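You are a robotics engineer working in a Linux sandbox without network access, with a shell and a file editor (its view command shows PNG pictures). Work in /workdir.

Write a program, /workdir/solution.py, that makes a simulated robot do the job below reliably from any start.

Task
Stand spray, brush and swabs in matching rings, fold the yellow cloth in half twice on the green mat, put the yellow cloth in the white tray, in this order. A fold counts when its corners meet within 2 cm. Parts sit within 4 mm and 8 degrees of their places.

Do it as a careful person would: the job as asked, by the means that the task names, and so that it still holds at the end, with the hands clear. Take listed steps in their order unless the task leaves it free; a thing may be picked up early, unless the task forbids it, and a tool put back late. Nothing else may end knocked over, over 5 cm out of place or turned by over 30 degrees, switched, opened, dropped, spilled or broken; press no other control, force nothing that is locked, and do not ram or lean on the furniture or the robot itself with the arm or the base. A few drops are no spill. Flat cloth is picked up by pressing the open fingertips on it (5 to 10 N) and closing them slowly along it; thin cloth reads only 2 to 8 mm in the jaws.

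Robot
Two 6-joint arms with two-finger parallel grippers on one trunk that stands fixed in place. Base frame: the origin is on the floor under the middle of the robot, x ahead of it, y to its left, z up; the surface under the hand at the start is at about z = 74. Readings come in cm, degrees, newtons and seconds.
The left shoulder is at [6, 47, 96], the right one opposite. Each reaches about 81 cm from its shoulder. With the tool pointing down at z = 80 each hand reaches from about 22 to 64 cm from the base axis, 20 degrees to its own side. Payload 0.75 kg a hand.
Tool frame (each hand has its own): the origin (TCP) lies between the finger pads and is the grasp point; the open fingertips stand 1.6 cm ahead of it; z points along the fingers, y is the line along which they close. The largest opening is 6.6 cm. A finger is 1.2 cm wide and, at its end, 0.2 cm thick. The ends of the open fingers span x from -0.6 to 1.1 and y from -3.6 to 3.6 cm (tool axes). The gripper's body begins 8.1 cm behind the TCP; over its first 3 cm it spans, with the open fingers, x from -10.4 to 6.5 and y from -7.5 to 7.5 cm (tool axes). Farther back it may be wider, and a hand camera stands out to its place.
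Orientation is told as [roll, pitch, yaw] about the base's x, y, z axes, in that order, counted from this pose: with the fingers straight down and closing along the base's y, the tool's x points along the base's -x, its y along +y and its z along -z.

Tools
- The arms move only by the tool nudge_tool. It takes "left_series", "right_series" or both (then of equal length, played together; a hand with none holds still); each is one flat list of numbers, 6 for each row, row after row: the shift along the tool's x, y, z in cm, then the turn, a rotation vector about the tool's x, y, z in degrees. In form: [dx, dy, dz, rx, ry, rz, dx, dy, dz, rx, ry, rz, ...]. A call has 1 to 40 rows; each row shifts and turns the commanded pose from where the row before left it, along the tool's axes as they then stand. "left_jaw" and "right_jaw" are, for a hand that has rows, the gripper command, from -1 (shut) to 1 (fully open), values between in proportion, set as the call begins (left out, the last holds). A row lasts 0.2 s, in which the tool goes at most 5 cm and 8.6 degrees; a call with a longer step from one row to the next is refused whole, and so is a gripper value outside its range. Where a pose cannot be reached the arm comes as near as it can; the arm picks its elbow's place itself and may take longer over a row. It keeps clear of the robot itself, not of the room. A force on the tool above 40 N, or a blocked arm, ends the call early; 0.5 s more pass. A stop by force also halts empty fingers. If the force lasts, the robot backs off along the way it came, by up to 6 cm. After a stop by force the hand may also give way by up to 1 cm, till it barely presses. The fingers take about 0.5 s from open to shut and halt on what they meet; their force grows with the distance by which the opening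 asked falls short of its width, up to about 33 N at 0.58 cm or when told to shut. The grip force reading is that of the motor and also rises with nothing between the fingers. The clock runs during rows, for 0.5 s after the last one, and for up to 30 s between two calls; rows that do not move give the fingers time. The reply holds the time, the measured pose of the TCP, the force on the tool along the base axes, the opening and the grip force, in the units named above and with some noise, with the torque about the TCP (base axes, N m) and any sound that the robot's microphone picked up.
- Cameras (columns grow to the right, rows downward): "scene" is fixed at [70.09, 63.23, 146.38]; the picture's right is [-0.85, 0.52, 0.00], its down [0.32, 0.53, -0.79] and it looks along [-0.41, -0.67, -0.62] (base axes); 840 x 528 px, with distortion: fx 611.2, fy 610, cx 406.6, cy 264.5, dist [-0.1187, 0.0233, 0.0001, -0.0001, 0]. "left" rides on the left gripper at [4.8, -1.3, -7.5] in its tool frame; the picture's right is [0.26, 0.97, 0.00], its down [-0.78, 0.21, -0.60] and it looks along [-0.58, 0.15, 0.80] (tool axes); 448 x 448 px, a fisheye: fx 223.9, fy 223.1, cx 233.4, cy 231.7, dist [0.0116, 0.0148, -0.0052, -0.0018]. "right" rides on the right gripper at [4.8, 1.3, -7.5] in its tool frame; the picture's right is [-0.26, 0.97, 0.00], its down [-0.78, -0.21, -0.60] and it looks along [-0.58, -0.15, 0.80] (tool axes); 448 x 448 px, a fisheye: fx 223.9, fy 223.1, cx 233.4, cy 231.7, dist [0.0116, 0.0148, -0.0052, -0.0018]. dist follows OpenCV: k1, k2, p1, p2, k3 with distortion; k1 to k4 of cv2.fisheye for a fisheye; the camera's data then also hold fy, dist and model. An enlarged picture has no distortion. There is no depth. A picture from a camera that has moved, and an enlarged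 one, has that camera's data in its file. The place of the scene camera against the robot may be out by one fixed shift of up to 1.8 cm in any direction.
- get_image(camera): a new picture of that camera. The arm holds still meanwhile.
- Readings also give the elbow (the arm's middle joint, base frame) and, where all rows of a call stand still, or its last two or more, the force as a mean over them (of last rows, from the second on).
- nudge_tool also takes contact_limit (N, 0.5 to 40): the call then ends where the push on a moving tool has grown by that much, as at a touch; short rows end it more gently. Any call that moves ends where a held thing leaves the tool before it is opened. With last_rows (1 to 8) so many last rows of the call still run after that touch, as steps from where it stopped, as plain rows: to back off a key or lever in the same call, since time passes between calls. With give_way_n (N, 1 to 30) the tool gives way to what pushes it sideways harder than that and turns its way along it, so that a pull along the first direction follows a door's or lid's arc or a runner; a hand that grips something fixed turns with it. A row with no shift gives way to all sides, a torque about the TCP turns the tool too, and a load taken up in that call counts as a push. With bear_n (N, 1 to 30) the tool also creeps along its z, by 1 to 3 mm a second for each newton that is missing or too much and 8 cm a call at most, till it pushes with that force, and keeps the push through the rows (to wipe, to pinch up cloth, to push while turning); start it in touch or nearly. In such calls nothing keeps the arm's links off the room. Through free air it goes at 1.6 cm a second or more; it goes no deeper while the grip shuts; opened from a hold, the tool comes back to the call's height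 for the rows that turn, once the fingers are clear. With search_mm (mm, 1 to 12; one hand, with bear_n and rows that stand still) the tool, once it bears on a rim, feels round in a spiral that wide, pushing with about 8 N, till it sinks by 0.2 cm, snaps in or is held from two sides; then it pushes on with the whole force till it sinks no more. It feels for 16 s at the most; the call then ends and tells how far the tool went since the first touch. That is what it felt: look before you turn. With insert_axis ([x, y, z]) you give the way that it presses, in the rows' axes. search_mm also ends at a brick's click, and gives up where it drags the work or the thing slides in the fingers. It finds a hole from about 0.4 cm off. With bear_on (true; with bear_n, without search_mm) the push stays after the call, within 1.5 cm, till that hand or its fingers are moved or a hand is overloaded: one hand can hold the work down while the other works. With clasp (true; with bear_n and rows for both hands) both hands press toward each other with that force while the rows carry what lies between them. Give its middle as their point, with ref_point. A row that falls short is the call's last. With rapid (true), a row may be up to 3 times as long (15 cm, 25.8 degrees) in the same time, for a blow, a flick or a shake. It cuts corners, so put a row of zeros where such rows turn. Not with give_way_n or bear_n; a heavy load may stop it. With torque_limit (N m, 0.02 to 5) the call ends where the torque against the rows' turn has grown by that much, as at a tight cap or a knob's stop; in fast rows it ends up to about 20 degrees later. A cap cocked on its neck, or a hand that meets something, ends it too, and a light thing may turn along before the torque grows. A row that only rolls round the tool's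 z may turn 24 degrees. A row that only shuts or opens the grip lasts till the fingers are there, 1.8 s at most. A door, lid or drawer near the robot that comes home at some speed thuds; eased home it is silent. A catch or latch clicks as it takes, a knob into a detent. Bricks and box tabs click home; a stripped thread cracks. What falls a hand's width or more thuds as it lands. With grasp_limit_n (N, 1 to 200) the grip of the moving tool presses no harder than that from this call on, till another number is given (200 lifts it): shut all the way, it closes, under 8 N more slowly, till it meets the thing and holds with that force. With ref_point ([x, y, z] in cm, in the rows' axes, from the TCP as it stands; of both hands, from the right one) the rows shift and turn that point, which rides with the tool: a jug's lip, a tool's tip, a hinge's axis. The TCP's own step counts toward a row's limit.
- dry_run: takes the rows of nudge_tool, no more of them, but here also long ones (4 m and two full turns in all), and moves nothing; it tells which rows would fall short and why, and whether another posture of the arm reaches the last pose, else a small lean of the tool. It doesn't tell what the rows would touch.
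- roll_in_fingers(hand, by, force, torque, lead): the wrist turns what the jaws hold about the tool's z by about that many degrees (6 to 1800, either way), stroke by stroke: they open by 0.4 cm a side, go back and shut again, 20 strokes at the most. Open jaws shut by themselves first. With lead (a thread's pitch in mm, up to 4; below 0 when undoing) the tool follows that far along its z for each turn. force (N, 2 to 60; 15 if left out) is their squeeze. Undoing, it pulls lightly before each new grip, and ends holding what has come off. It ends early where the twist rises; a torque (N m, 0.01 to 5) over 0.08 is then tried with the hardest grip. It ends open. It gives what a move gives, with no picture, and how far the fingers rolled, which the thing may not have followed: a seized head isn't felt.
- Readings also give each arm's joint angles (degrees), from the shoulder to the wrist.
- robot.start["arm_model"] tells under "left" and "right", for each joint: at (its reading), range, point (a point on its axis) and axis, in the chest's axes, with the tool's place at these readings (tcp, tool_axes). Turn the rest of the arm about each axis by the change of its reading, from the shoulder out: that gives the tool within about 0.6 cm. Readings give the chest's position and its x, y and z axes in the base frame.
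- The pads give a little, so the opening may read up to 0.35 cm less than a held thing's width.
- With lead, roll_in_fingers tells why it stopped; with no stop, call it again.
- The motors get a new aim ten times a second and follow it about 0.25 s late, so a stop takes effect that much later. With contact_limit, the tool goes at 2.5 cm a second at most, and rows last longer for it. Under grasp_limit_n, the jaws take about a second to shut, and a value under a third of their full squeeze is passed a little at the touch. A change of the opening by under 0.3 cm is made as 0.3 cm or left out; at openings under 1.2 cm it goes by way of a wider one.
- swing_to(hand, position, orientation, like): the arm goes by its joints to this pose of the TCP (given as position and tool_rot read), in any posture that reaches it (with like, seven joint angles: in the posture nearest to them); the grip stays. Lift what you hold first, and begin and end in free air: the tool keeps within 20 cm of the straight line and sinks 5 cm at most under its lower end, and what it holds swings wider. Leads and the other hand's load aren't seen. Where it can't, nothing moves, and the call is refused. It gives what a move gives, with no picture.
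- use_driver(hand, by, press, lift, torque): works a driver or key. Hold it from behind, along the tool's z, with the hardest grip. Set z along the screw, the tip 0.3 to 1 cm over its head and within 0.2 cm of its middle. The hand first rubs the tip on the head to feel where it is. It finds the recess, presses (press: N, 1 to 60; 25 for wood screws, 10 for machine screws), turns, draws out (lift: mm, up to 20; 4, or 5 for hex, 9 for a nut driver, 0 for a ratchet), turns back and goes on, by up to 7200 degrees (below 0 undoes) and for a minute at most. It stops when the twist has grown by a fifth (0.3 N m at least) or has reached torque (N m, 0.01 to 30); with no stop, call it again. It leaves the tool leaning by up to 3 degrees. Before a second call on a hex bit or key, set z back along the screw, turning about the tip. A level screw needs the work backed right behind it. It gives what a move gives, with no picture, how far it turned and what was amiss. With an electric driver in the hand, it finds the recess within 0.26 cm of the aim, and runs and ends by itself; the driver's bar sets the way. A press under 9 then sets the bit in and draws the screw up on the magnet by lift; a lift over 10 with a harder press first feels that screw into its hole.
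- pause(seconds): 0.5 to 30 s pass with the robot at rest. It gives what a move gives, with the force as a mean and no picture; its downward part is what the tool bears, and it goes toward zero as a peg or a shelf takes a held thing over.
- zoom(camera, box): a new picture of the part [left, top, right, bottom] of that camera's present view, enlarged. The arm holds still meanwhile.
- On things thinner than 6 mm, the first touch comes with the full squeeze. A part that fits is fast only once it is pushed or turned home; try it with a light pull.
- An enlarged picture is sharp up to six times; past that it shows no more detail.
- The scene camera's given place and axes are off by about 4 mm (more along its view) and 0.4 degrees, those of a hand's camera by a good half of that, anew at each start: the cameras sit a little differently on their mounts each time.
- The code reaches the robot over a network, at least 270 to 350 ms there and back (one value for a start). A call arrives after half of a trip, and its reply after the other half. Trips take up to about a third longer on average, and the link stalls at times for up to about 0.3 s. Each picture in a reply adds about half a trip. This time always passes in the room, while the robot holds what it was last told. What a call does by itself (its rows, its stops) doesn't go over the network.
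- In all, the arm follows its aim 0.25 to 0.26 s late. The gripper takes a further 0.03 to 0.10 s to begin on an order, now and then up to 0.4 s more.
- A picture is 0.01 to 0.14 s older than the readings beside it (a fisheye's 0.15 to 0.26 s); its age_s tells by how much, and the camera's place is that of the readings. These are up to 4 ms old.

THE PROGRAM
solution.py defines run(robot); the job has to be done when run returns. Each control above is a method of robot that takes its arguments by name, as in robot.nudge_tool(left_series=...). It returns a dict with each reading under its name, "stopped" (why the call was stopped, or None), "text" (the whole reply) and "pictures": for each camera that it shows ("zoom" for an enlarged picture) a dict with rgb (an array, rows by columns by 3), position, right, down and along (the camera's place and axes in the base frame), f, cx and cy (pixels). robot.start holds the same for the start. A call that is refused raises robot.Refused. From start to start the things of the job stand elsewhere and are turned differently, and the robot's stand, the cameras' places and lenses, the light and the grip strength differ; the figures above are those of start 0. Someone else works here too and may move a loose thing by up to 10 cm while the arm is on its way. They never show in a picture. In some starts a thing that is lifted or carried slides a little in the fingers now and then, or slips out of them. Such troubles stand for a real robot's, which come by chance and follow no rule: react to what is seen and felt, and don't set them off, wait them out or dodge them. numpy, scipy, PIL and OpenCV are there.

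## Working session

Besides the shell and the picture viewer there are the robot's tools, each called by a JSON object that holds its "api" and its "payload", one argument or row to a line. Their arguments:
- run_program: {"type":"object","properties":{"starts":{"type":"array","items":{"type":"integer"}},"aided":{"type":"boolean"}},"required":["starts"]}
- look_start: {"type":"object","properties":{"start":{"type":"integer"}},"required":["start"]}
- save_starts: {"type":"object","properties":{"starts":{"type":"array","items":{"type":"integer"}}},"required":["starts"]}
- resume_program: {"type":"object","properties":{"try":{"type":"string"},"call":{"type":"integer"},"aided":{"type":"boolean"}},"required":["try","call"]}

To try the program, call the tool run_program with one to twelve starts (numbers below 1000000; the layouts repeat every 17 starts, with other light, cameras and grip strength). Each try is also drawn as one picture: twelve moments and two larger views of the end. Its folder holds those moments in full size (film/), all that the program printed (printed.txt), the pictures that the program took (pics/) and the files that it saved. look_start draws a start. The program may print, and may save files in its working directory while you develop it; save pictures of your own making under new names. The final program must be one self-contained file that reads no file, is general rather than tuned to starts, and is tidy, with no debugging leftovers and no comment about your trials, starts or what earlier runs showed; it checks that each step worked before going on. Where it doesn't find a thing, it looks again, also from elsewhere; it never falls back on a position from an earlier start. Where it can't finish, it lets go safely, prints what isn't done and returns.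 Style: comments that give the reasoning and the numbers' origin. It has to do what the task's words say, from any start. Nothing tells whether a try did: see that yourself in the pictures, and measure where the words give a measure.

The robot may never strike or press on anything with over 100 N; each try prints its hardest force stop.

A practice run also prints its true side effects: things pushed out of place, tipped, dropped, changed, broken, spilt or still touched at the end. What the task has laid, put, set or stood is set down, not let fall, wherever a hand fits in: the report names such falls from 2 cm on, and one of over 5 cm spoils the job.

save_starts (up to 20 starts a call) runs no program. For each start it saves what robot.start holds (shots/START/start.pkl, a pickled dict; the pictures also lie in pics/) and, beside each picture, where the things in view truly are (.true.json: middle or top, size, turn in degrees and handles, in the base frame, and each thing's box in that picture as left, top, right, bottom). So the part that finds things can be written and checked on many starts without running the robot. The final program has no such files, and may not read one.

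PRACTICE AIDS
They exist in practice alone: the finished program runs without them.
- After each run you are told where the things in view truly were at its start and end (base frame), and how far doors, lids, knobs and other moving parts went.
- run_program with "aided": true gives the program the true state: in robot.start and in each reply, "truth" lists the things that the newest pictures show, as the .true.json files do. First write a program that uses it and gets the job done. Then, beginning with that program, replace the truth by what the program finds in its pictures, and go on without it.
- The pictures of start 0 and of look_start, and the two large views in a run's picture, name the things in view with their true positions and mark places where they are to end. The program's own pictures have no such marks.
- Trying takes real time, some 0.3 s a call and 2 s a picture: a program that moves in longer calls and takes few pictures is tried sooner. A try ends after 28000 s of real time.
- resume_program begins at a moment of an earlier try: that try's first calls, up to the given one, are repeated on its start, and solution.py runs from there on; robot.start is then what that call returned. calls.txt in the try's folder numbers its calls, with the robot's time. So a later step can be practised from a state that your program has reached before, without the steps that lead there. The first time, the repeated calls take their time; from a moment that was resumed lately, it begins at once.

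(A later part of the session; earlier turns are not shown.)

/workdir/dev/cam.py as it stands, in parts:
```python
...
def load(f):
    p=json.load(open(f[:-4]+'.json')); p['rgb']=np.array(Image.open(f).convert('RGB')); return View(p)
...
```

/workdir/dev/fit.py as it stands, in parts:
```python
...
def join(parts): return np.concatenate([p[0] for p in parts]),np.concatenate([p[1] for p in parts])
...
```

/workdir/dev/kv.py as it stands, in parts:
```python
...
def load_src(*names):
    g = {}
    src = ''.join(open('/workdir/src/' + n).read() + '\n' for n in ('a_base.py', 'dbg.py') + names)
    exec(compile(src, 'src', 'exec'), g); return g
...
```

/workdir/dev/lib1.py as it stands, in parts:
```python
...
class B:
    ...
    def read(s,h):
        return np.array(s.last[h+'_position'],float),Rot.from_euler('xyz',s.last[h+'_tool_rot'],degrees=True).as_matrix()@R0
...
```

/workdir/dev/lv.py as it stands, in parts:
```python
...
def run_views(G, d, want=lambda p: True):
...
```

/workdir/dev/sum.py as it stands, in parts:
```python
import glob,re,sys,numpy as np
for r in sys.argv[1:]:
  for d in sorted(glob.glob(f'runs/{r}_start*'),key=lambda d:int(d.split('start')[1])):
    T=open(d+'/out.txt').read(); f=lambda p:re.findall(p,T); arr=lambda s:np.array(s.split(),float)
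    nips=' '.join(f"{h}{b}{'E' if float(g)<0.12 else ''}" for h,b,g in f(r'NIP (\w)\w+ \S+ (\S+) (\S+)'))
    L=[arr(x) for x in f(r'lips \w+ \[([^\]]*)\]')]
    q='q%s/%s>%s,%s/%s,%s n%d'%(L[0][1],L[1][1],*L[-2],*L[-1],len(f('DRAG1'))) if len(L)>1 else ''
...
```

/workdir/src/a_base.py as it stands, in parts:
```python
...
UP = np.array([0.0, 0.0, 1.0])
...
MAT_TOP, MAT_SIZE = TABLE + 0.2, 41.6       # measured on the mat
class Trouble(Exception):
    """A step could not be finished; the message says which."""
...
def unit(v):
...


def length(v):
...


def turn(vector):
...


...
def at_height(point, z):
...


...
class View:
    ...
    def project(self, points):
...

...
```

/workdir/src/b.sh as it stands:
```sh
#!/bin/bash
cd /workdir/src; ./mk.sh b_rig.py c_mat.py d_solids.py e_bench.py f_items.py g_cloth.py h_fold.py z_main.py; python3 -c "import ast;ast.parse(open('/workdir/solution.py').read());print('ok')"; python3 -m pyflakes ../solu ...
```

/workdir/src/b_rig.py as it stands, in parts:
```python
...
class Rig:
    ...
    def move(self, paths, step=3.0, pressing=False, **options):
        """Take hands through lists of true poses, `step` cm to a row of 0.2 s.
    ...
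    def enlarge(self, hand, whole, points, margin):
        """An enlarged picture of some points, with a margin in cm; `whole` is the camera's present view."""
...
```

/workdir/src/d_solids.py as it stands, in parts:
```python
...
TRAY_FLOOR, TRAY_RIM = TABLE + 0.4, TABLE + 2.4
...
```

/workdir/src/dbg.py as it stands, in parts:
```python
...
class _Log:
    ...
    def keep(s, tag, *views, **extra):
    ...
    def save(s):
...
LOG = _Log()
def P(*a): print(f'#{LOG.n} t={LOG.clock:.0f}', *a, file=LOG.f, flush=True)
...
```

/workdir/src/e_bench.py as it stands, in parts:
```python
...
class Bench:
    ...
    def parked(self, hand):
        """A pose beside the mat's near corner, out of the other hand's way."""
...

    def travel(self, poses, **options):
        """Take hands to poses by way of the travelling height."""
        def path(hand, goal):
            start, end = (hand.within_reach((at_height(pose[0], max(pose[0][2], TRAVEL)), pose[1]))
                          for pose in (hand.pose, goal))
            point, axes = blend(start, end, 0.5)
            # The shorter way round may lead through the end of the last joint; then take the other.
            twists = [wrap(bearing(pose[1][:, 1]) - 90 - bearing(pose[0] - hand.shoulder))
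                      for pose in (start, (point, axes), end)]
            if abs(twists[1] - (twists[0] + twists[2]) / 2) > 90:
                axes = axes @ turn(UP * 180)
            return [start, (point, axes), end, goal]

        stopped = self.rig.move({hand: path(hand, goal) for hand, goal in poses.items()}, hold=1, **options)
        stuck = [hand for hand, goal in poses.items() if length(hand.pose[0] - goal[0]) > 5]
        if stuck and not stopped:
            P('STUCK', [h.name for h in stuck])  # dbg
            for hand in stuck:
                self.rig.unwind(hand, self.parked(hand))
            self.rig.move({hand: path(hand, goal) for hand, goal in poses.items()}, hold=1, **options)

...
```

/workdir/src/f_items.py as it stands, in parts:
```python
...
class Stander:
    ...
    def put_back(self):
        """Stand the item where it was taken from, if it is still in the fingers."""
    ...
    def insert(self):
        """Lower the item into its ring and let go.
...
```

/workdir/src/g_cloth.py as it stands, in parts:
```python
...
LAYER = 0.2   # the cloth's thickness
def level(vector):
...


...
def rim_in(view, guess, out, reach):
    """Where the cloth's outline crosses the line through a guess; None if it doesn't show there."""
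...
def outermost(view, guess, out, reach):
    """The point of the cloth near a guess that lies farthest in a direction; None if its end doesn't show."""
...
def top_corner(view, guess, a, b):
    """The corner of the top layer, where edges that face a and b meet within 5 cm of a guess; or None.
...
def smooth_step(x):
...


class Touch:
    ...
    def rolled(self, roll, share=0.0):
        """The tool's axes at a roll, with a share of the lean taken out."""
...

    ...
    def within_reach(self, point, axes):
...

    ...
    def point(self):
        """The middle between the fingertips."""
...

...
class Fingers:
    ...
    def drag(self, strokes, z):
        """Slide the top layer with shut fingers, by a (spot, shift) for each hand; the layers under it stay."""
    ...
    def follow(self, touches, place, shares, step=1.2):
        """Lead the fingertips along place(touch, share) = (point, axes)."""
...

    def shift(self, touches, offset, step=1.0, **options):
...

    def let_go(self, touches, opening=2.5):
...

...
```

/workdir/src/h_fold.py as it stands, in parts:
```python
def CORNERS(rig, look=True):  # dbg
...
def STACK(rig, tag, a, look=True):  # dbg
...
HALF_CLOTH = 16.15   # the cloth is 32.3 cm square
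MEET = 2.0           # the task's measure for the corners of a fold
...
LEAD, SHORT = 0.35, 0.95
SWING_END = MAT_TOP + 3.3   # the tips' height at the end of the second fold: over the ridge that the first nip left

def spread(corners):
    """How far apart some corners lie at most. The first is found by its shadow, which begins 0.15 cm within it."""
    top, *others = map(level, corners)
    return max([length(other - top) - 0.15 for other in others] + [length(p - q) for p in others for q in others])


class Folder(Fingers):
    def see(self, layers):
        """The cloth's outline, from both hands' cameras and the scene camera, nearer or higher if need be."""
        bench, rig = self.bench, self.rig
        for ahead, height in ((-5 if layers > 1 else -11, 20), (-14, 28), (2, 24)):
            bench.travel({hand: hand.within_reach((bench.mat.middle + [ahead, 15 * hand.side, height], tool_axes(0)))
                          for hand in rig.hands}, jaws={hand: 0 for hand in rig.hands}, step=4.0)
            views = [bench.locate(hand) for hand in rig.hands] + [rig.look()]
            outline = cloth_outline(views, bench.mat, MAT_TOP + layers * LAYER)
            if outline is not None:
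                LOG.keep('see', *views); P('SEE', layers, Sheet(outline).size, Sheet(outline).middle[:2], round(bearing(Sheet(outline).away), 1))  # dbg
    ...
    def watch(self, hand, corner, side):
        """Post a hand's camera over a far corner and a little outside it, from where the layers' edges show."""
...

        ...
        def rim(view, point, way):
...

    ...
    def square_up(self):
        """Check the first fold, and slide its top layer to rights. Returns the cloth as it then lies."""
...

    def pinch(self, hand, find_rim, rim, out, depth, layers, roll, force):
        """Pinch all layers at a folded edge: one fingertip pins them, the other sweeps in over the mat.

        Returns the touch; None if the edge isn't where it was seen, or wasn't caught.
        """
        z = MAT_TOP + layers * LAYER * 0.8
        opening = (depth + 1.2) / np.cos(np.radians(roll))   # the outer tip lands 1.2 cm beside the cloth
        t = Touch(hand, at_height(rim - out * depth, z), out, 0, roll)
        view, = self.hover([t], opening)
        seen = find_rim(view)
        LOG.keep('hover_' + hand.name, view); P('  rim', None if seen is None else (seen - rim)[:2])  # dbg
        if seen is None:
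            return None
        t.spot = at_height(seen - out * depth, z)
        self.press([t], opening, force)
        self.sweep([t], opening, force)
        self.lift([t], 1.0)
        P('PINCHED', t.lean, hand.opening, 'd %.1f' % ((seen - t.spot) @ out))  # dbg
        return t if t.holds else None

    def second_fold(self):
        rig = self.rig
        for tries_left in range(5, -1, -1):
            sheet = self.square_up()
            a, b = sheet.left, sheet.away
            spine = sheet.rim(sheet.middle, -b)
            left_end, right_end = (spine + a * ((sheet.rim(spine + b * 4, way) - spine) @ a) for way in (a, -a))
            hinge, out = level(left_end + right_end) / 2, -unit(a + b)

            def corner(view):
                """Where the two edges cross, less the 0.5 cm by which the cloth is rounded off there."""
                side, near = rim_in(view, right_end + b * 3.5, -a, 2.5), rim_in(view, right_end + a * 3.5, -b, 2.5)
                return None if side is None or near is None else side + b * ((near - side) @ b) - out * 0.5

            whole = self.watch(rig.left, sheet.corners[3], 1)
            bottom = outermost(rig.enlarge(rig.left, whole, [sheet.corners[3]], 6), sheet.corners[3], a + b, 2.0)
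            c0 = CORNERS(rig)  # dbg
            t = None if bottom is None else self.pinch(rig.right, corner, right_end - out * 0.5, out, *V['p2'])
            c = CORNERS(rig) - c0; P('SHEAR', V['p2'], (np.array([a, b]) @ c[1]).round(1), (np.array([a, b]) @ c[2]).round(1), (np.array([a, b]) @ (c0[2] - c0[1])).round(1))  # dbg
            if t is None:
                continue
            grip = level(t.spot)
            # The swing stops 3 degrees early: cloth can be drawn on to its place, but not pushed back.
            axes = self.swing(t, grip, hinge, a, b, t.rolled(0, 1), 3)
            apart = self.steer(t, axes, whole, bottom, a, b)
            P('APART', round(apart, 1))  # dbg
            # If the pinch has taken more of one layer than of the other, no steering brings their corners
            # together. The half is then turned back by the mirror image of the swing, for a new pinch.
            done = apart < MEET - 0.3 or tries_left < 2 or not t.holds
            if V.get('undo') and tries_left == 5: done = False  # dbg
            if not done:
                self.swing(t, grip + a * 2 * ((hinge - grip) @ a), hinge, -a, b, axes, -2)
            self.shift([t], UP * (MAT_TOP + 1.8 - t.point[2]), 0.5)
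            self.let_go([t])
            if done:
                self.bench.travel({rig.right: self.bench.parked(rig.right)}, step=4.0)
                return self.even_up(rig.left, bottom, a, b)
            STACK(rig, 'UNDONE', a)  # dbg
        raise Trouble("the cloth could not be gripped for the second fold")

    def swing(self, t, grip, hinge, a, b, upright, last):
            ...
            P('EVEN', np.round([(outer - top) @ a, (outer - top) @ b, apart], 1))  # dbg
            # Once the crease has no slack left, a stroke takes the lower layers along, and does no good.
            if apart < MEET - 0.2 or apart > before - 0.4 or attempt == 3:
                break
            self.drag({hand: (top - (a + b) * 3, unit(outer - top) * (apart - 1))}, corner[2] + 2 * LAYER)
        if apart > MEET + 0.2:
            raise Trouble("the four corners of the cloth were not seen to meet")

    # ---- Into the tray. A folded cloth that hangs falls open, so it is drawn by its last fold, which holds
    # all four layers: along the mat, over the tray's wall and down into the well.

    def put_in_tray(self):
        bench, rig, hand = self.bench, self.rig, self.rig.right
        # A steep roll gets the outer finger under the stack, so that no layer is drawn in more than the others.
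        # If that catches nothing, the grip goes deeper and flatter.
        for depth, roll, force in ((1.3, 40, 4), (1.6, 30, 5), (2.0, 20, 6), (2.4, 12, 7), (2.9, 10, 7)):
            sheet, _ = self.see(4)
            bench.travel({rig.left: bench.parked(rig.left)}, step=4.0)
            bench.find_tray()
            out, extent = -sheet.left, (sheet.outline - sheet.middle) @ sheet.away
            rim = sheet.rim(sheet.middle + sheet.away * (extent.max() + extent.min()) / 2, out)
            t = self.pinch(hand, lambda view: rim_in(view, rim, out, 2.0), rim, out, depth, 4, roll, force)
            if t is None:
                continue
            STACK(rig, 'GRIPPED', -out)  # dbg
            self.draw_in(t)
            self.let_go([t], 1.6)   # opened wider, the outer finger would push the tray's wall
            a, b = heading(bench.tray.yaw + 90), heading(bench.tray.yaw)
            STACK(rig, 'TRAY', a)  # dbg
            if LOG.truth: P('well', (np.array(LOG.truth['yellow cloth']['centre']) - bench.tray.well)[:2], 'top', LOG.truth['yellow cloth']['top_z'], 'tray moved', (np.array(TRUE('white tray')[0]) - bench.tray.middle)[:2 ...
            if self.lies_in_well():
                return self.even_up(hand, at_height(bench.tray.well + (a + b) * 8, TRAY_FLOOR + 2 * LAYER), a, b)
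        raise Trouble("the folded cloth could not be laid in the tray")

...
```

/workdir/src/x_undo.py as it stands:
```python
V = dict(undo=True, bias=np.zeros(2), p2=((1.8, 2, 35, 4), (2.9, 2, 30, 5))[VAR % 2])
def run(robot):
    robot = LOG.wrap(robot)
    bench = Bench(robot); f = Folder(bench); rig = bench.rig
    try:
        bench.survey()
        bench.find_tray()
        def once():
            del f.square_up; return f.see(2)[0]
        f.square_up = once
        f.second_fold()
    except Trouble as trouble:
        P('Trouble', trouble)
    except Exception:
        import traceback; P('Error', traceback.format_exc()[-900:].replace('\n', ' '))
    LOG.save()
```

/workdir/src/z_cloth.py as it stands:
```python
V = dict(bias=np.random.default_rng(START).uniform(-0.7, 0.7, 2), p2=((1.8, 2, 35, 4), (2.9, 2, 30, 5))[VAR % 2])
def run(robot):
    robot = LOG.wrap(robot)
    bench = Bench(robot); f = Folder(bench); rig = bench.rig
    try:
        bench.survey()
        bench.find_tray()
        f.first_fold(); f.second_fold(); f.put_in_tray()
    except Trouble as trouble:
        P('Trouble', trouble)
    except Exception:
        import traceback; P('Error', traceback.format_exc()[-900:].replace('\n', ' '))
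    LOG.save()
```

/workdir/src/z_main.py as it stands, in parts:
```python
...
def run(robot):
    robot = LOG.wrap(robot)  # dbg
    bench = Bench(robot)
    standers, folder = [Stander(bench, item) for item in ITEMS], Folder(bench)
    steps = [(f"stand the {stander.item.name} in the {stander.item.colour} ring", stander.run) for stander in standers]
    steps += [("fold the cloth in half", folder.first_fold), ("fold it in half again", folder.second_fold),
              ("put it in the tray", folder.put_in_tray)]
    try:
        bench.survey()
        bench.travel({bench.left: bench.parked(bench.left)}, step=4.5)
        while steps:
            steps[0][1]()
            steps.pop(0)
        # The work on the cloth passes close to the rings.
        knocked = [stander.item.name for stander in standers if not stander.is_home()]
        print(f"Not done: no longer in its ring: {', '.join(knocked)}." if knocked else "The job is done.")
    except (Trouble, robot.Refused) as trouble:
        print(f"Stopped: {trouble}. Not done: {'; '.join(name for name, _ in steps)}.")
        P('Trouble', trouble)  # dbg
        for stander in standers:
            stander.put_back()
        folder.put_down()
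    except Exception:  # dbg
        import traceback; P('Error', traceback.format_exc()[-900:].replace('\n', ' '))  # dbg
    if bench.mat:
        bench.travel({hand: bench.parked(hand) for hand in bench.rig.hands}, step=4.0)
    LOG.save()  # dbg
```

```bash
cd /workdir; grep -E "BEFORE|AFTER|PRESSED|pin|dragged|Trou|Err|text" runs/061_start1329/out.txt | cut -c1-130
```

```text
#6 t=170 BEFORE a [ 0.5 -0.1  0.4] b [-0.   1.8 -0.3] z [0.1 0.6] max 2.2 c0 [45.5 22.2 74.3]
#11 t=181   dragged [-0.3  0.1]
#12 t=182   dragged [-0. -0.]
#14 t=183 BEFORE a [ 0.5 -0.2  0.1] b [-0.  2.  1.] z [0.1 0.5] max 2.1 c0 [45.5 22.2 74.3]
#19 t=194   dragged [-0.4 -0.1]
#20 t=195   dragged [ 0.1 -0.1]
#22 t=197 AFTER a [ 0.5 -0.3 -0.4] b [0.1 2.4 2.1] z [0.  0.2] max 2.4 c0 [45.5 22.2 74.3]
```

```bash
cd /workdir/src; python3 - <<'E'
s=open('h_fold.py').read()
i=s.index('    def second_fold(self):'); j=s.index('    # ---- Into the tray.')
new='''    def second_fold(self):
        rig = self.rig
        for _ in range(4):
            sheet = self.square_up()
            a, b = sheet.left, sheet.away
            spine = sheet.rim(sheet.middle, -b)
            left_end, right_end = (spine + a * ((sheet.rim(spine + b * 4, way) - spine) @ a) for way in (a, -a))
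            out = -unit(a + b)

            def corner(view):
                """Where the two edges cross, less the 0.5 cm by which the cloth is rounded off there."""
                side, near = rim_in(view, right_end + b * 3.5, -a, 2.5), rim_in(view, right_end + a * 3.5, -b, 2.5)
                return None if side is None or near is None else side + b * ((near - side) @ b) - out * 0.5

            whole = self.watch(rig.left, sheet.corners[3], 1)
            bottom = outermost(rig.enlarge(rig.left, whole, [sheet.corners[3]], 6), sheet.corners[3], a + b, 2.0)
            c0 = CORNERS(rig)  # dbg
            # A steep roll gets the outer finger under the corner, so that it doesn't draw the bottom layer in.
            t = None if bottom is None else self.pinch(rig.right, corner, right_end - out * 0.5, out, 2, 1.8, 35, 4)
            c = CORNERS(rig) - c0; P('SHEAR', (1.8, 2, 35, 4), (np.array([a, b]) @ c[1]).round(1), (np.array([a, b]) @ c[2]).round(1), (np.array([a, b]) @ (c0[2] - c0[1])).round(1))  # dbg
            if t:
                break
        else:
            raise Trouble("the cloth could not be gripped for the second fold")

        self.steer(t, self.swing(t, level(left_end + right_end) / 2, a, b), whole, bottom, a, b)
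        if not t.holds:
            raise Trouble("the cloth slipped out of the fingers in the second fold")
        self.shift([t], UP * (MAT_TOP + 1.8 - t.point[2]), 0.5)
        self.let_go([t])
        self.bench.travel({rig.right: self.bench.parked(rig.right)}, step=4.0)
        self.even_up(rig.left, bottom, a, b, MEET - 0.4)   # the way to the tray may add 0.3 cm

    def swing(self, t, hinge, a, b):
        """Turn the gripped corner over and swing it round the middle of the spine. Returns the hand's last axes."""
        grip, low, high = level(t.spot), t.point[2], MAT_TOP + 2.3   # the tips keep the pinched corner over the cloth

        def image(angle):
            """The grip mirrored in a crease at an angle to the middle line, with slack at first and a pull at last."""
            normal = turn(-UP * angle) @ a
            return grip + normal * (2 * (hinge - grip) @ normal + np.interp(angle, [0, 45], [0.8, -1.0]))

        def over(t, x):
            share = (1 - np.cos(np.pi * x)) / 2
            height = low + (high - low) * share + 6 * np.sin(np.pi * x)
            return grip + (image(45) - grip) * share + UP * height, t.rolled(t.roll * (1 - share), share)

        def swung(t, angle):
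            height = high + (SWING_END - high) * smooth_step((20 - angle) / 14)
            return image(angle) + UP * height, turn(UP * (90 - 2 * angle)) @ t.rolled(0, 1)

        # It stops 3 degrees early: cloth can be drawn on to its place, but not pushed back.
        self.follow([t], over, np.linspace(0.05, 1, 20))
        self.follow([t], swung, np.linspace(43, 3, 20))
        return swung(t, 3)[1]

    def steer(self, t, axes, whole, bottom, a, b):
        """Draw the held half on till its corners lie on the bottom one, as the left hand's camera shows them."""
        skew = 0
        for _ in range(7):
            corners = self.stack_corners(self.rig.left, whole, bottom - a, a, b)
            if corners is None:
                break
            top, leftmost, farthest = corners
            # A pinch that took more of the outer layer lets the inner one peep out at the far side. That one
            # can't be moved afterwards but the top one can, so then it is the inner corner that is placed.
            if (farthest - bottom) @ b > 0.25:
                skew = (farthest - top) @ b
            further = max(skew - 0.5, 0)
            short, beyond = (bottom - top) @ a - SHORT + further, (top - bottom) @ b + further
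            if (leftmost - bottom) @ a > 0.25:   # a layer already peeps out at the left
                short = min(short, 0.5 - (leftmost - bottom) @ a)
            P('  top', np.round([(top - bottom) @ a, (top - bottom) @ b, (leftmost - bottom) @ a, skew], 1))  # dbg
            if short < 0.5 and abs(beyond) < 0.5:
                break
            # The corner goes up to 1.6 times as far as the hand. The top half pivots at the crease's far
            # end: what the corner lies too far away, a turn takes back.
            short, beyond = np.clip(short, 0, 3), np.clip(beyond, -2, 2)
            axes = turn(-UP * np.degrees(0.6 * beyond / HALF_CLOTH)) @ axes
            goal = at_height(t.point + 0.6 * (a * short - (a + b) * beyond), SWING_END)
            self.rig.move({t.hand: [t.within_reach(goal, axes)]}, step=0.5, hold=1)

    def stack_corners(self, hand, whole, guess, a, b):
        """Of the twice folded cloth's corners, the top one and those farthest out along a and b; or None."""
        for guess in (guess, guess - a * 3 + b * 1.5):   # the second is where a top half ends that lags
            close = self.rig.enlarge(hand, whole, [guess], 6.5)
            top = top_corner(close, guess, a, b)
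            LOG.keep('top', close, bottom=guess + a); LOG.image(close.rgb, 'top'); STACK(self.rig, 'TOP', a)  # dbg
            if top is not None:
                outer = [outermost(close, top + way * 2.5, way + (a + b), 5.0) for way in (a, b)]
                if outer[0] is not None and outer[1] is not None:
                    return top, *outer
        return None

    def even_up(self, hand, corner, a, b, enough):
        """Check that the four corners meet, and draw the top one out if it falls short of the others."""
        apart = lag = np.inf
        for attempt in range(5):
            whole = self.watch(hand, corner + (a + b) * (attempt / 2 if apart == np.inf else 0), 1)
            corners = self.stack_corners(hand, whole, corner - a, a, b)
            if corners is None:
                continue
            top, *outer = corners
            way = max((other - top for other in outer), key=length)
            before, lag = lag, length(way) - 0.15   # an edge's shadow begins that far within it
            apart = max(lag, length(outer[0] - outer[1]))
            P('EVEN', np.round([way @ a, way @ b, apart], 1))  # dbg
            # Once the crease has no slack left, a stroke takes the lower layers along, and does no good.
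            if lag < enough or lag > before - 0.3 or attempt == 4:
                break
            self.drag({hand: (top - (a + b) * 2.7, unit(way) * (lag - 0.8))}, corner[2] + 2 * LAYER)
        if apart > MEET + 0.2:
            raise Trouble("the four corners of the cloth were not seen to meet")

'''
s=s[:i]+new+s[j:]
i=s.index('\n\ndef spread('); j=s.index('\n\nclass Folder')
s=s[:i]+s[j:]
def sub(a,b):
    global s
    assert s.count(a)==1,a; s=s.replace(a,b)
sub('def pinch(self, hand, find_rim, rim, out, depth, layers, roll, force):','def pinch(self, hand, find_rim, rim, out, layers, depth, roll, force):')
sub('rim, out, depth, 4, roll, force)','rim, out, 4, depth, roll, force)')
sub('''                return self.even_up(hand, at_height(bench.tray.well + (a + b) * 8, TRAY_FLOOR + 2 * LAYER), a, b)''','''                corner = at_height(bench.tray.well + (a + b) * HALF_CLOTH / 2, TRAY_FLOOR + 2 * LAYER)
                return self.even_up(hand, corner, a, b, MEET - 0.2)''')
sub('''            sheet, _ = self.see(4)
''','''            sheet, _ = self.see(4)
            if np.abs(sheet.size - HALF_CLOTH).max() > 4:   # the corners' 2 cm, and the creases' bulges
                raise Trouble("the cloth doesn't lie folded into a quarter")
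''')
open('h_fold.py','w').write(s)
E
sed -i 's/V = dict(undo=True, /V = dict(/' x_undo.py; sed -i '1s/.*/V = dict(bias=np.zeros(2))/' z_cloth.py; sed -i '1s/.*/V = dict(bias=np.zeros(2))  # dbg/' z_main.py
python3 - <<'E'
s=open('/workdir/src/z_main.py').read()
a=s.index("        for stander in standers:\n            stander.put_back()"); b=s.index("    LOG.save()")
s=s[:a]+'''    except Exception:  # dbg
        import traceback; P('Error', traceback.format_exc()[-900:].replace('\\n', ' '))  # dbg
    # Whatever is still in the fingers is set down, and the hands are taken clear.
    for clear_up in [stander.put_back for stander in standers] + [folder.put_down, bench.park]:
        try:
            clear_up()
        except (Trouble, robot.Refused) as trouble:
            print(f"While clearing up: {trouble}.")
'''+s[b:]
open('/workdir/src/z_main.py','w').write(s)
s=open('/workdir/src/e_bench.py').read()
s=s.replace('''    def travel(self''','''    def park(self, *hands):
        """Take some hands, or both, out of the way."""
        if self.mat:
            self.travel({hand: self.parked(hand) for hand in hands or self.rig.hands}, step=4.0)

    def travel(self''')
open('/workdir/src/e_bench.py','w').write(s)
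import re
for f in ('h_fold.py','z_main.py'):
    s=open('/workdir/src/'+f).read()
    s=re.sub(r'travel\(\{(\w+\.\w+): (?:self\.)?bench\.parked\(\w+\.\w+\)\}, step=4\.\d\)',r'park(\1)',s)
    open('/workdir/src/'+f,'w').write(s)
E
grep -n "park" *.py | grep -v "^x_"; cat z_main.py; ./b.sh
```

```text
e_bench.py:53:    def parked(self, hand):
e_bench.py:57:    def park(self, *hands):
e_bench.py:60:            self.travel({hand: self.parked(hand) for hand in hands or self.rig.hands}, step=4.0)
e_bench.py:80:                self.rig.unwind(hand, self.parked(hand))
h_fold.py:228:        self.bench.park(rig.right)
h_fold.py:323:            bench.park(rig.left)
z_items.py:6:        bench.rig.move({bench.left: [bench.parked(bench.left)]}, step=4.5)
z_main.py:13:        bench.park(bench.left)
z_main.py:26:    for clear_up in [stander.put_back for stander in standers] + [folder.put_down, bench.park]:
V = dict(bias=np.zeros(2))  # dbg
# ---------------------------------------------------------------- the job

def run(robot):
    robot = LOG.wrap(robot)  # dbg
    bench = Bench(robot)
    standers, folder = [Stander(bench, item) for item in ITEMS], Folder(bench)
    steps = [(f"stand the {stander.item.name} in the {stander.item.colour} ring", stander.run) for stander in standers]
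    steps += [("fold the cloth in half", folder.first_fold), ("fold it in half again", folder.second_fold),
              ("put it in the tray", folder.put_in_tray)]
    try:
        bench.survey()
        bench.park(bench.left)
        while steps:
            steps[0][1]()
            steps.pop(0)
        # The work on the cloth passes close to the rings.
        knocked = [stander.item.name for stander in standers if not stander.is_home()]
        print(f"Not done: no longer in its ring: {', '.join(knocked)}." if knocked else "The job is done.")
    except (Trouble, robot.Refused) as trouble:
        print(f"Stopped: {trouble}. Not done: {'; '.join(name for name, _ in steps)}.")
        P('Trouble', trouble)  # dbg
    except Exception:  # dbg
        import traceback; P('Error', traceback.format_exc()[-900:].replace('\n', ' '))  # dbg
    # Whatever is still in the fingers is set down, and the hands are taken clear.
    for clear_up in [stander.put_back for stander in standers] + [folder.put_down, bench.park]:
        try:
            clear_up()
        except (Trouble, robot.Refused) as trouble:
            print(f"While clearing up: {trouble}.")
    LOG.save()  # dbg
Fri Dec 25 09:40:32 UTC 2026
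ok
python3.13: No module named pyflakes
```

{"api": "run_program", "payload": {
  "starts": [1499],
  "aided": true
}}

```text
start 1499: the program ran to its end; ended at 350 s after 207 calls; force stops 0; side effects: none; picture: runs/062_start1499/film.png
truly, at the start (base frame, cm): screen spray middle [63.0, -22.0, 79.6], turned 85.0 degrees; dust brush middle [58.3, -20.8, 78.2], turned 3.0 degrees; swab tube middle [67.3, -28.1, 78.0], turned 127.0 degrees; yellow cloth middle [45.0, 7.6, 74.3], its own corners [[26.7, 22.7, 74.3], [30.0, -9.4, 74.3], [62.2, -6.9, 74.3], [58.9, 25.3, 74.3]], 100% lying open; green mat top [47.3, 8.0, 74.2], turned 90.0 degrees; white tray top [39.1, -25.0, 74.4], turned 90.0 degrees; minus contact middle [35.6, -83.1, 75.5], turned -90.0 degrees; bridge contact middle [42.2, -83.1, 75.5], turned -90.0 degrees; contact rest middle [44.8, -85.5, 74.5], turned -90.0 degrees; lower battery shell middle [44.8, -64.0, 74.6], turned -90.0 degrees
truly, at the end (base frame, cm): screen spray middle [51.3, -18.6, 80.0], turned 128.0 degrees; dust brush middle [51.3, -25.1, 78.6], turned -52.0 degrees; swab tube middle [51.4, -31.4, 78.4], turned 142.0 degrees; yellow cloth middle [38.0, -25.3, 74.9], its own corners [[45.6, -18.2, 74.5], [46.5, -18.6, 75.0], [46.5, -17.7, 74.8], [45.8, -18.0, 74.7]], 27% lying open; green mat top [47.3, 8.0, 74.2], turned 90.0 degrees; white tray top [38.5, -24.9, 74.4], turned 90.0 degrees; white tray middle [41.2, -24.9, 75.7], turned -90.0 degrees; battery cell middle [34.8, -43.0, 75.5], turned -90.0 degrees; battery cell middle [38.8, -43.0, 75.5], turned 90.0 degrees; battery cell middle [42.8, -43.0, 75.5], turned 90.0 degrees; cell rest middle [44.8, -43.0, 74.5], turned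 -90.0 degrees; battery cell middle [46.8, -43.0, 75.5], turned -90.0 degrees; port board middle [48.8, 58.8, 75.6], turned -90.0 degrees; battery cell middle [50.8, -43.0, 75.5], turned -90.0 degrees; battery cell middle [54.8, -43.0, 75.5], turned 90.0 degrees; loudspeaker middle [54.7, 58.8, 75.7], turned -90.0 degrees
The job is done.
```

```bash
cd /workdir; grep -E "plan|see |RAISED|RESULT|tray [0-9]|Trou|Err|text" runs/062_start1499/out.txt | cut -c1-90 | head -50; python3 dev/sum.py 062
```

```text
#9 t=11 tray 8 [ 51.72 -25.6 ] 0.5 0.82 hand 0.08 [-0.3  0. ] ([41.8, -25.0, 75.7], 0)
#9 t=11 plan spray [  1.5 -11.5  28.    1.1   0.3]
#11 t=18 see spray [ 63.02 -22.41  73.71] 0.95 ([63.0, -22.0, 79.6], 0)
#13 t=21 see spray [ 62.98 -22.35  73.71] 0.7 ([63.0, -22.0, 79.6], 0)
#15 t=23 see spray [ 62.8  -22.4   73.71] 0.85 ([63.0, -22.0, 79.6], 0)
#20 t=31 RAISED 25
#22 t=31 tray 1 [ 51.96 -25.42] 0.2 0.79 hand 0.01 [ 0.6 -0.5] ([41.8, -25.0, 75.7], 0)
#25 t=37 tray 1 [ 51.94 -25.37] 0.4 0.88 hand -0.07 [-0.2 -0. ] ([41.8, -25.0, 75.7], 0)
#34 t=52 tray 30 [ 51.72 -25.79] -1.4 0.58 hand 0.06 [1.3 0.2] ([41.6, -25.1, 75.7], 0)
#34 t=52 RESULT spray 1.0 ([51.7, -18.7, 80.0], 0) ([41.6, -25.1, 75.7], 0)
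#37 t=59 tray 1 [ 51.77 -25.75] -1.0 0.77 hand 0.06 [-0.5  0.1] ([41.6, -25.1, 75.7], 0)
#37 t=59 plan brush [ 1.2 89.1 25.   1.1  4.9]
#39 t=66 see brush [ 58.49 -20.69  73.45] 1.0 ([58.3, -20.8, 78.2], 0)
#41 t=69 see brush [ 58.43 -20.79  73.55] 1.0 ([58.3, -20.8, 78.2], 0)
#43 t=71 see brush [ 58.43 -20.88  73.65] 0.98 ([58.3, -20.8, 78.2], 0)
#48 t=78 tray 1 [ 51.77 -25.78] -0.9 0.81 hand 0.01 [-0.2 -0.1] ([41.6, -25.1, 75.7], 0)
#51 t=82 tray 1 [ 51.75 -25.78] -0.8 0.83 hand 0.01 [ 0. -0.] ([41.6, -25.1, 75.7], 0)
#60 t=97 tray 30 [ 51.57 -25.8 ] -0.2 0.6 hand -0.15 [-0.5 -1. ] ([41.2, -24.9, 75.7], 0)
#60 t=97 RESULT brush 0.6 ([51.3, -25.1, 78.6], 0) ([41.2, -24.9, 75.7], 0)
#63 t=103 tray 1 [ 51.39 -25.5 ] -1.2 0.74 hand 0.1 [0.9 1.1] ([41.2, -24.9, 75.7], 0)
#63 t=103 plan swabs [ 6.1 16.5 25.   1.1  8.5]
#65 t=109 see swabs [ 67.57 -28.47  73.47] 1.0 ([67.3, -28.1, 78.0], 0)
#67 t=111 see swabs [ 67.48 -28.5   73.69] 0.98 ([67.3, -28.1, 78.0], 0)
#69 t=113 see swabs [ 67.44 -28.48  73.82] 0.94 ([67.3, -28.1, 78.0], 0)
#74 t=122 RAISED 1
#76 t=122 tray 1 [ 51.37 -25.58] -1.0 0.73 hand 0.07 [-0.4  0.2] ([41.2, -24.9, 75.7], 0)
#79 t=127 tray 1 [ 51.3  -25.49] -0.9 0.8 hand -0.12 [0.1 0.2] ([41.2, -24.9, 75.7], 0)
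#88 t=143 tray 15 [ 50.69 -25.98] -1.3 0.47 hand -0.02 [-0.9  0.7] ([41.2, -24.9, 75.7], 0
#88 t=143 RESULT swabs 0.8 ([51.4, -31.4, 78.4], 0) ([41.2, -24.9, 75.7], 0)
#175 t=283 tray 17 [ 51.15 -25.63] -0.4 0.74 hand 0.16 [-1.  -0.1] ([41.2, -24.9, 75.7], 0
#202 t=334 tray 30 [ 51.44 -25.89] -1.5 0.66 hand 0.11 [ 0.8 -0.2] ([41.2, -24.9, 75.7], 0
#202 t=334 RESULT spray 1.0 ([51.3, -18.6, 80.0], 0) ([41.2, -24.9, 75.7], 0)
#204 t=340 tray 30 [ 51.43 -25.97] -0.9 0.66 hand 0.23 [-0.5  0.8] ([41.2, -24.9, 75.7], 0
#204 t=340 RESULT brush 0.6 ([51.3, -25.1, 78.6], 0) ([41.2, -24.9, 75.7], 0)
#206 t=345 tray 15 [ 51.89 -26.01] -0.9 0.61 hand 0.01 [-0.7 -1. ] ([41.2, -24.9, 75.7], 0
#206 t=345 RESULT swabs 1.0 ([51.4, -31.4, 78.4], 0) ([41.2, -24.9, 75.7], 0)
1499 l-0.13 r0.08 | q0.0/0.2>0.2,0.1/0.4,0.7 n1 | S1.8:0.0,0.0 | M 1.1 1.0 E1 | G 1.0 T 1.1 1.1  
```

```bash
cd /workdir; grep -E "ENTER|HOME|held|  ring|carry" runs/062_start1499/out.txt | cut -c1-150; python3 - <<'E'
import glob,re
for r in ('043','044','048'):
    out=[]
    for f in sorted(glob.glob(f'/workdir/runs/{r}_*/out.txt')):
        T=open(f).read(); m=re.findall(r'RESULT \w+ \S+ \(.*?\) \(\[([^\]]*)\]',T)
        out.append('/'.join(','.join(x.replace(' ','').split(',')[:2]) for x in m[2:3]))
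    print(r,out)
E
```

```text
#16 t=26 carry 11.5 32
#21 t=31 held spray 25 0.79 change [ 0.05 -0.21 -0.05] [-7.19 -3.7   4.71] ([51.4, -19.1, 92.1], 1)
#23 t=31   ring [ 51.94 -18.82  74.4 ] [-0.01  0.03  0.1 ] 0.94
#26 t=37   ring [ 51.9  -18.77  74.4 ] [-0.02  0.    0.04] 0.84
#27 t=41 ENTER spray [0. 0.] [ 0.15 -0.01  2.39] [2.2, 1.6, 2.0]
#29 t=44 HOME [0.42 0.13 0.63] [2.6, 0.3, 6.3]
#44 t=74 carry 7.0 25
#47 t=78 held brush 1 0.97 change [ 0.08 -0.05 -0.32] [-0.68 -2.09  0.35] ([51.3, -25.6, 85.1], 1)
#49 t=78   ring [ 51.77 -25.78  74.4 ] [-0.01  0.02  0.08] 0.99
#52 t=82   ring [ 51.75 -25.78  74.4 ] [-0.02  0.02  0.08] 0.94
#53 t=86 ENTER brush [0. 0.] [ 0.04 -0.06  2.3 ] [0.9, 1.4, 2.7]
#55 t=89 HOME [ 0.08 -0.08 -0.02] [1.3, 0.6, 1.4]
#70 t=116 carry 7.0 34
#75 t=122 held swabs 1 0.98 change [ 0.21 -0.26 -0.27] [-0.44 -0.11  0.21] ([50.8, -31.9, 90.2], 1)
#77 t=122   ring [ 51.27 -31.78  74.4 ] [-0.03  0.04  0.13] 0.95
#80 t=127   ring [ 51.2  -31.69  74.4 ] [0.01 0.02 0.04] 0.9
#81 t=131 ENTER swabs [0. 0.] [ 0.1  -0.12  2.26] [0.0, 2.0, 2.0]
#83 t=134 HOME [ 0.13 -0.07 -0.09] [-1.2, -0.9, 6.1]
043 ['', '', '', '', '', '', '', '', '', '', '', '']
044 ['41.7,-25.1', '41.8,-35.0', '41.8,-25.0', '41.8,-35.0', '41.8,-25.0', '41.8,-25.0', '42.1,-25.0', '41.8,-25.0', '41.6,-25.1', '41.8,-25.0', '41.8,-25.0', '41.8,-25.0']
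048 ['', '', '', '', '', '', '', '', '', '', '', '']
```

View /workdir/runs/062_start1499/film.png

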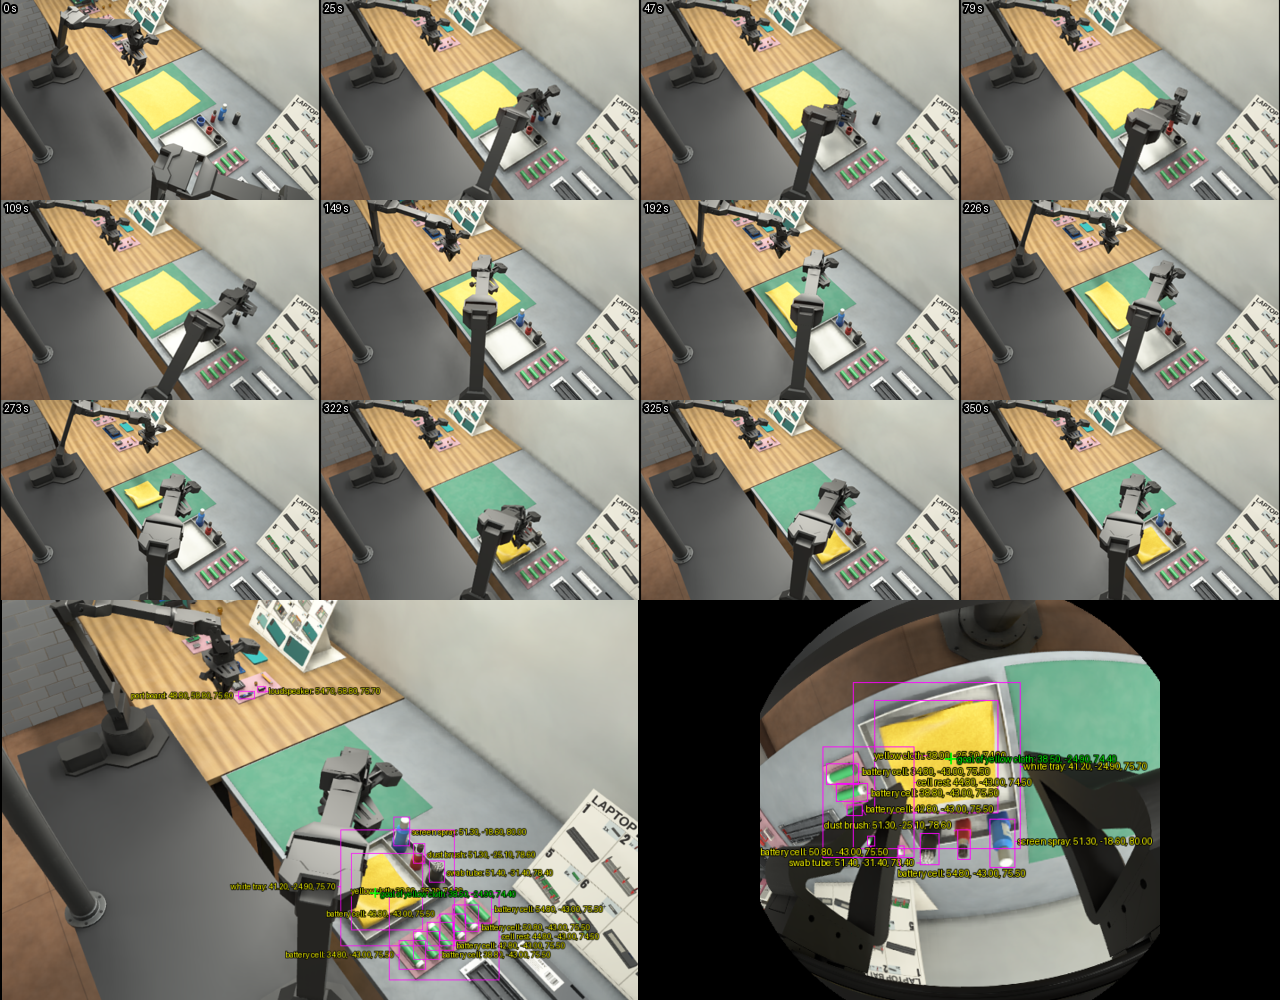

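```bash
cd /workdir; cat > dev/t6.py <<'E'
import sys; sys.path.insert(0,'/workdir/dev')
from kv import *; from lv import *
G=load_src('b_rig.py','c_mat.py','d_solids.py','e_bench.py','f_items.py')
d='runs/062_start1499'
sheet([v.rgb for v,p in run_views(G,d,lambda p:p['n'] in (18,20,21))],3)
for c in pickle.load(open(d+'/log.pkl','rb'))['calls']:
    if 53<=c['n']<=59 or 27<=c['n']<=33: print(c['n'],c['right']['read'][0].round(2),(c['right']['aim'][0]-c['right']['read'][0]).round(2),c['right']['F'],c['right']['gap'])
E
python3 dev/t6.py
```

```text
27 [ 50.85 -18.63  83.17] [-0.28 -0.22 -0.55] [2.2, 1.6, 2.0] 3.07
28 [ 50.9  -18.66  82.06] [-0.34 -0.19 -0.54] [1.7, 0.7, 2.4] 3.07
29 [ 51.08 -18.55  81.4 ] [-0.54 -0.3  -1.28] [2.6, 0.3, 6.3] 3.07
30 [ 51.09 -18.56  81.36] [-0.2  -0.23 -0.43] [1.4, 0.3, 3.2] 3.07
31 [ 51.05 -18.55  81.31] [-0.15 -0.25 -0.42] [0.5, 0.8, -0.4] 4.58
32 [ 46.57 -20.78  89.55] [-0.06  0.02  1.17] [4.4, 2.6, -1.6] 4.58
33 [ 40.15 -26.11  85.65] [-0.22 -0.23 -0.48] [1.2, 0.2, 2.5] 6.58
53 [ 51.75 -25.24  81.49] [-0.26 -0.18 -0.52] [0.9, 1.4, 2.7] 2.06
54 [ 51.78 -25.27  80.51] [-0.3  -0.15 -0.63] [0.8, 1.5, 2.2] 2.06
55 [ 51.79 -25.26  79.17] [-0.32 -0.17 -0.49] [1.3, 0.6, 1.4] 2.06
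56 [ 51.79 -25.26  79.14] [-0.23 -0.26 -0.48] [1.1, 1.8, 1.7] 2.06
57 [ 51.93 -25.58  79.17] [-0.37  0.06 -0.54] [-1.6, -1.2, 3.7] 3.54
58 [ 48.66 -26.9   88.15] [-0.13  0.11  1.27] [4.7, 2.1, -2.8] 3.55
59 [ 39.15 -31.47  85.87] [-0.25 -0.18 -0.75] [0.5, 0.4, 2.9] 6.56
```

View /tmp/m.png

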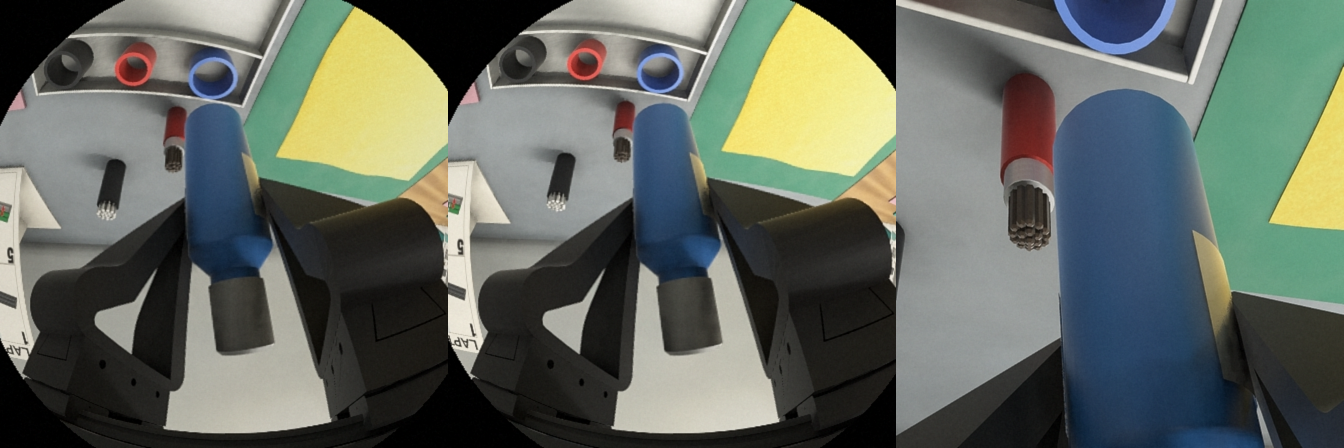

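```bash
cd /workdir; python3 - <<'E'
import glob,re,numpy as np
np.set_printoptions(precision=1,suppress=True,linewidth=220)
D={}
for r in ('043','044','048','062'):
    for f in sorted(glob.glob(f'/workdir/runs/{r}_*/out.txt')):
        T=open(f).read()
        for it in ('spray','brush','swabs'):
            m=re.search(r'held %s (\d+) (\S+) change \[([^\]]*)\] \[([^\]]*)\]'%it,T)
            if m:
                rest=T[m.end():].split('RESULT')[0]; h=re.search(r'HOME \[([^\]]*)\]',rest)
                v=np.array(m[4].split(),float)
                D.setdefault(it,[]).append([int(m[1]),float(m[2]),np.hypot(v[0],v[2])*np.sign(v[0]),v[1],rest.count('ENTER'),float(h[1].split()[2]) if h else 9,np.hypot(*np.array(h[1].split()[:2],float)) if h else 9])
for it,a in D.items():
    a=np.array(a); a=a[np.argsort(a[:,2])]; print(it); print(' lean',a[:,2]); print(' n   ',a[:,0].astype(int)); print(' ent ',a[:,4].astype(int)); print(' z   ',a[:,5]); print(' xy  ',a[:,6])
E
```

```text
spray
 lean [-8.6 -3.9 -3.9 -3.6 -2.6 -2.3 -1.8 -1.6 -1.2 -1.  -1.  -1.  -0.7 -0.6 -0.5 -0.5 -0.5 -0.4 -0.3 -0.2 -0.2 -0.2  0.1  0.2  0.5  0.8  0.8  0.9  1.   1.1  1.2  1.3  1.4  1.5  1.6  2. ]
 n    [25 13  6  1  1  1 20  1  1  1  1  1  6  1  1 13  1 20  1  1  2  1  7  1  1  2  1  1  1  1 20  1  1  2  2  6]
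 ent  [1 4 1 1 1 1 1 1 1 2 1 1 1 1 1 1 1 2 2 1 1 1 1 2 1 1 1 1 1 1 1 1 1 1 2 1]
 z    [ 0.6  0.1  0.   0.  -0.   0.1  0.1  0.  -0.   0.1 -0.  -0.  -0.   0.  -0.   0.1  0.   0.1  0.2  0.  -0.   0.  -0.1  0.1 -0.1  0.  -0.  -0.  -0.  -0.1 -0.1 -0.   0.1 -0.1 -0.   0.1]
 xy   [0.4 0.1 0.2 0.1 0.2 0.2 0.1 0.2 0.1 0.2 0.2 0.2 0.1 0.1 0.2 0.1 0.3 0.2 0.3 0.1 0.1 0.1 0.2 0.2 0.2 0.1 0.1 0.2 0.  0.1 0.1 0.1 0.1 0.  0.2 0.2]
brush
 lean [-2.3 -2.3 -2.1 -1.9 -1.7 -1.6 -1.4 -1.2 -1.2 -1.1 -0.9 -0.9 -0.9 -0.9 -0.9 -0.8 -0.8 -0.7 -0.7 -0.6 -0.5 -0.5 -0.4 -0.4 -0.4 -0.3 -0.3 -0.2 -0.2 -0.1  0.1  0.1  0.1  0.4  1.   2.2]
 n    [1 1 1 1 1 1 1 1 2 1 1 1 1 1 1 1 1 1 1 1 1 1 1 1 1 1 1 1 1 1 1 1 1 1 1 1]
 ent  [1 1 1 1 1 3 1 1 1 2 1 1 1 1 1 1 1 1 1 2 1 1 1 1 1 1 1 1 1 1 2 1 1 1 1 1]
 z    [-0.1  0.1  0.1 -0.  -0.  -0.1  0.  -0.1  0.2  0.1 -0.1  0.1 -0.1 -0.1  0.2 -0.1 -0.  -0.  -0.1  0.4 -0.1 -0.1 -0.1  0.1 -0.1 -0.1 -0.2 -0.1 -0.   0.4  0.  -0.1 -0.1 -0.1 -0.1 -0.1]
 xy   [0.1 0.2 0.1 0.  0.1 0.2 0.1 0.2 0.3 0.1 0.1 0.3 0.1 0.1 0.1 0.2 0.1 0.1 0.  0.3 0.1 0.1 0.1 0.1 0.1 0.2 0.1 0.1 0.2 0.3 0.2 0.2 0.  0.1 0.1 0.1]
swabs
 lean [-0.8 -0.8 -0.7 -0.7 -0.5 -0.2 -0.1 -0.   0.1  0.1  0.1  0.1  0.3  0.6  0.7  0.7  0.8  0.8  1.   1.2  1.7  1.7  1.7  1.8  1.9  2.6  2.6  2.6]
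 n    [ 1  1  1  1  1  1  1  1  1  1  1  1  1  1  1  1  1  1  9  1  7 20  1 20 20  1  7  7]
 ent  [1 1 1 1 1 2 1 1 1 1 1 2 1 1 3 2 2 1 1 1 1 1 2 0 1 1 1 1]
 z    [-0.1  0.  -0.1 -0.1 -0.1  0.7  0.  -0.1 -0.1 -0.1  0.1  0.1 -0.1  0.1 -0.1 -0.1 -0.1 -0.  -0.2 -0.1 -0.  -0.  -0.1  9.  -0.1 -0.1 -0.2 -0.1]
 xy   [0.1 0.1 0.1 0.1 0.1 0.5 0.1 0.  0.1 0.1 0.  0.2 0.1 0.1 0.1 0.1 0.2 0.2 0.1 0.1 0.1 0.2 0.1 9.  0.2 0.1 0.1 0.1]
```

```bash
cd /workdir; cat > dev/t7.py <<'E'
import sys; sys.path.insert(0,'/workdir/dev')
from kv import *; from lv import *
G=load_src('b_rig.py','c_mat.py','d_solids.py','e_bench.py','f_items.py')
d='runs/062_start1499'; ims=[]
for v,p in run_views(G,d,lambda p:p['n'] in (45,)):
    point,axes=p['pose']; m=cv2.resize(v.rgb,None,fx=2,fy=2,interpolation=cv2.INTER_CUBIC); m=np.clip(m.astype(int)*2,0,255).astype(np.uint8)
    for side in (1,-1):
        for z,half,th in ((1.6,.6,.3),(-1,1.67,1.5),(-3.5,2.7,2.7),(-5.5,2.5,2.7),(-7,2.4,2.7)):
            for y in np.linspace(0,th,8):
                u=v.project(point+axes@np.array([half,side*(p['gap']/2+y),z]))*2; cv2.circle(m,tuple(u.astype(int).tolist()),2,(255,0,0),-1)
            for y in (3.5,4.2):
                if z<-3: u=v.project(point+axes@np.array([half,side*(p['gap']/2+y),z]))*2; cv2.circle(m,tuple(u.astype(int).tolist()),3,(0,255,0),-1)
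    ims.append(m[250:850])
sheet(ims,1)
E
python3 dev/t7.py
```

```text
Traceback (most recent call last):
  File "/workdir/dev/t7.py", line 14, in <module>
    sheet(ims,1)
    ~~~~~^^^^^^^
  File "/workdir/dev/kv.py", line 20, in sheet
    h = max(m.shape[0] for m in ims); w = max(m.shape[1] for m in ims)
ValueError: max() iterable argument is empty
```

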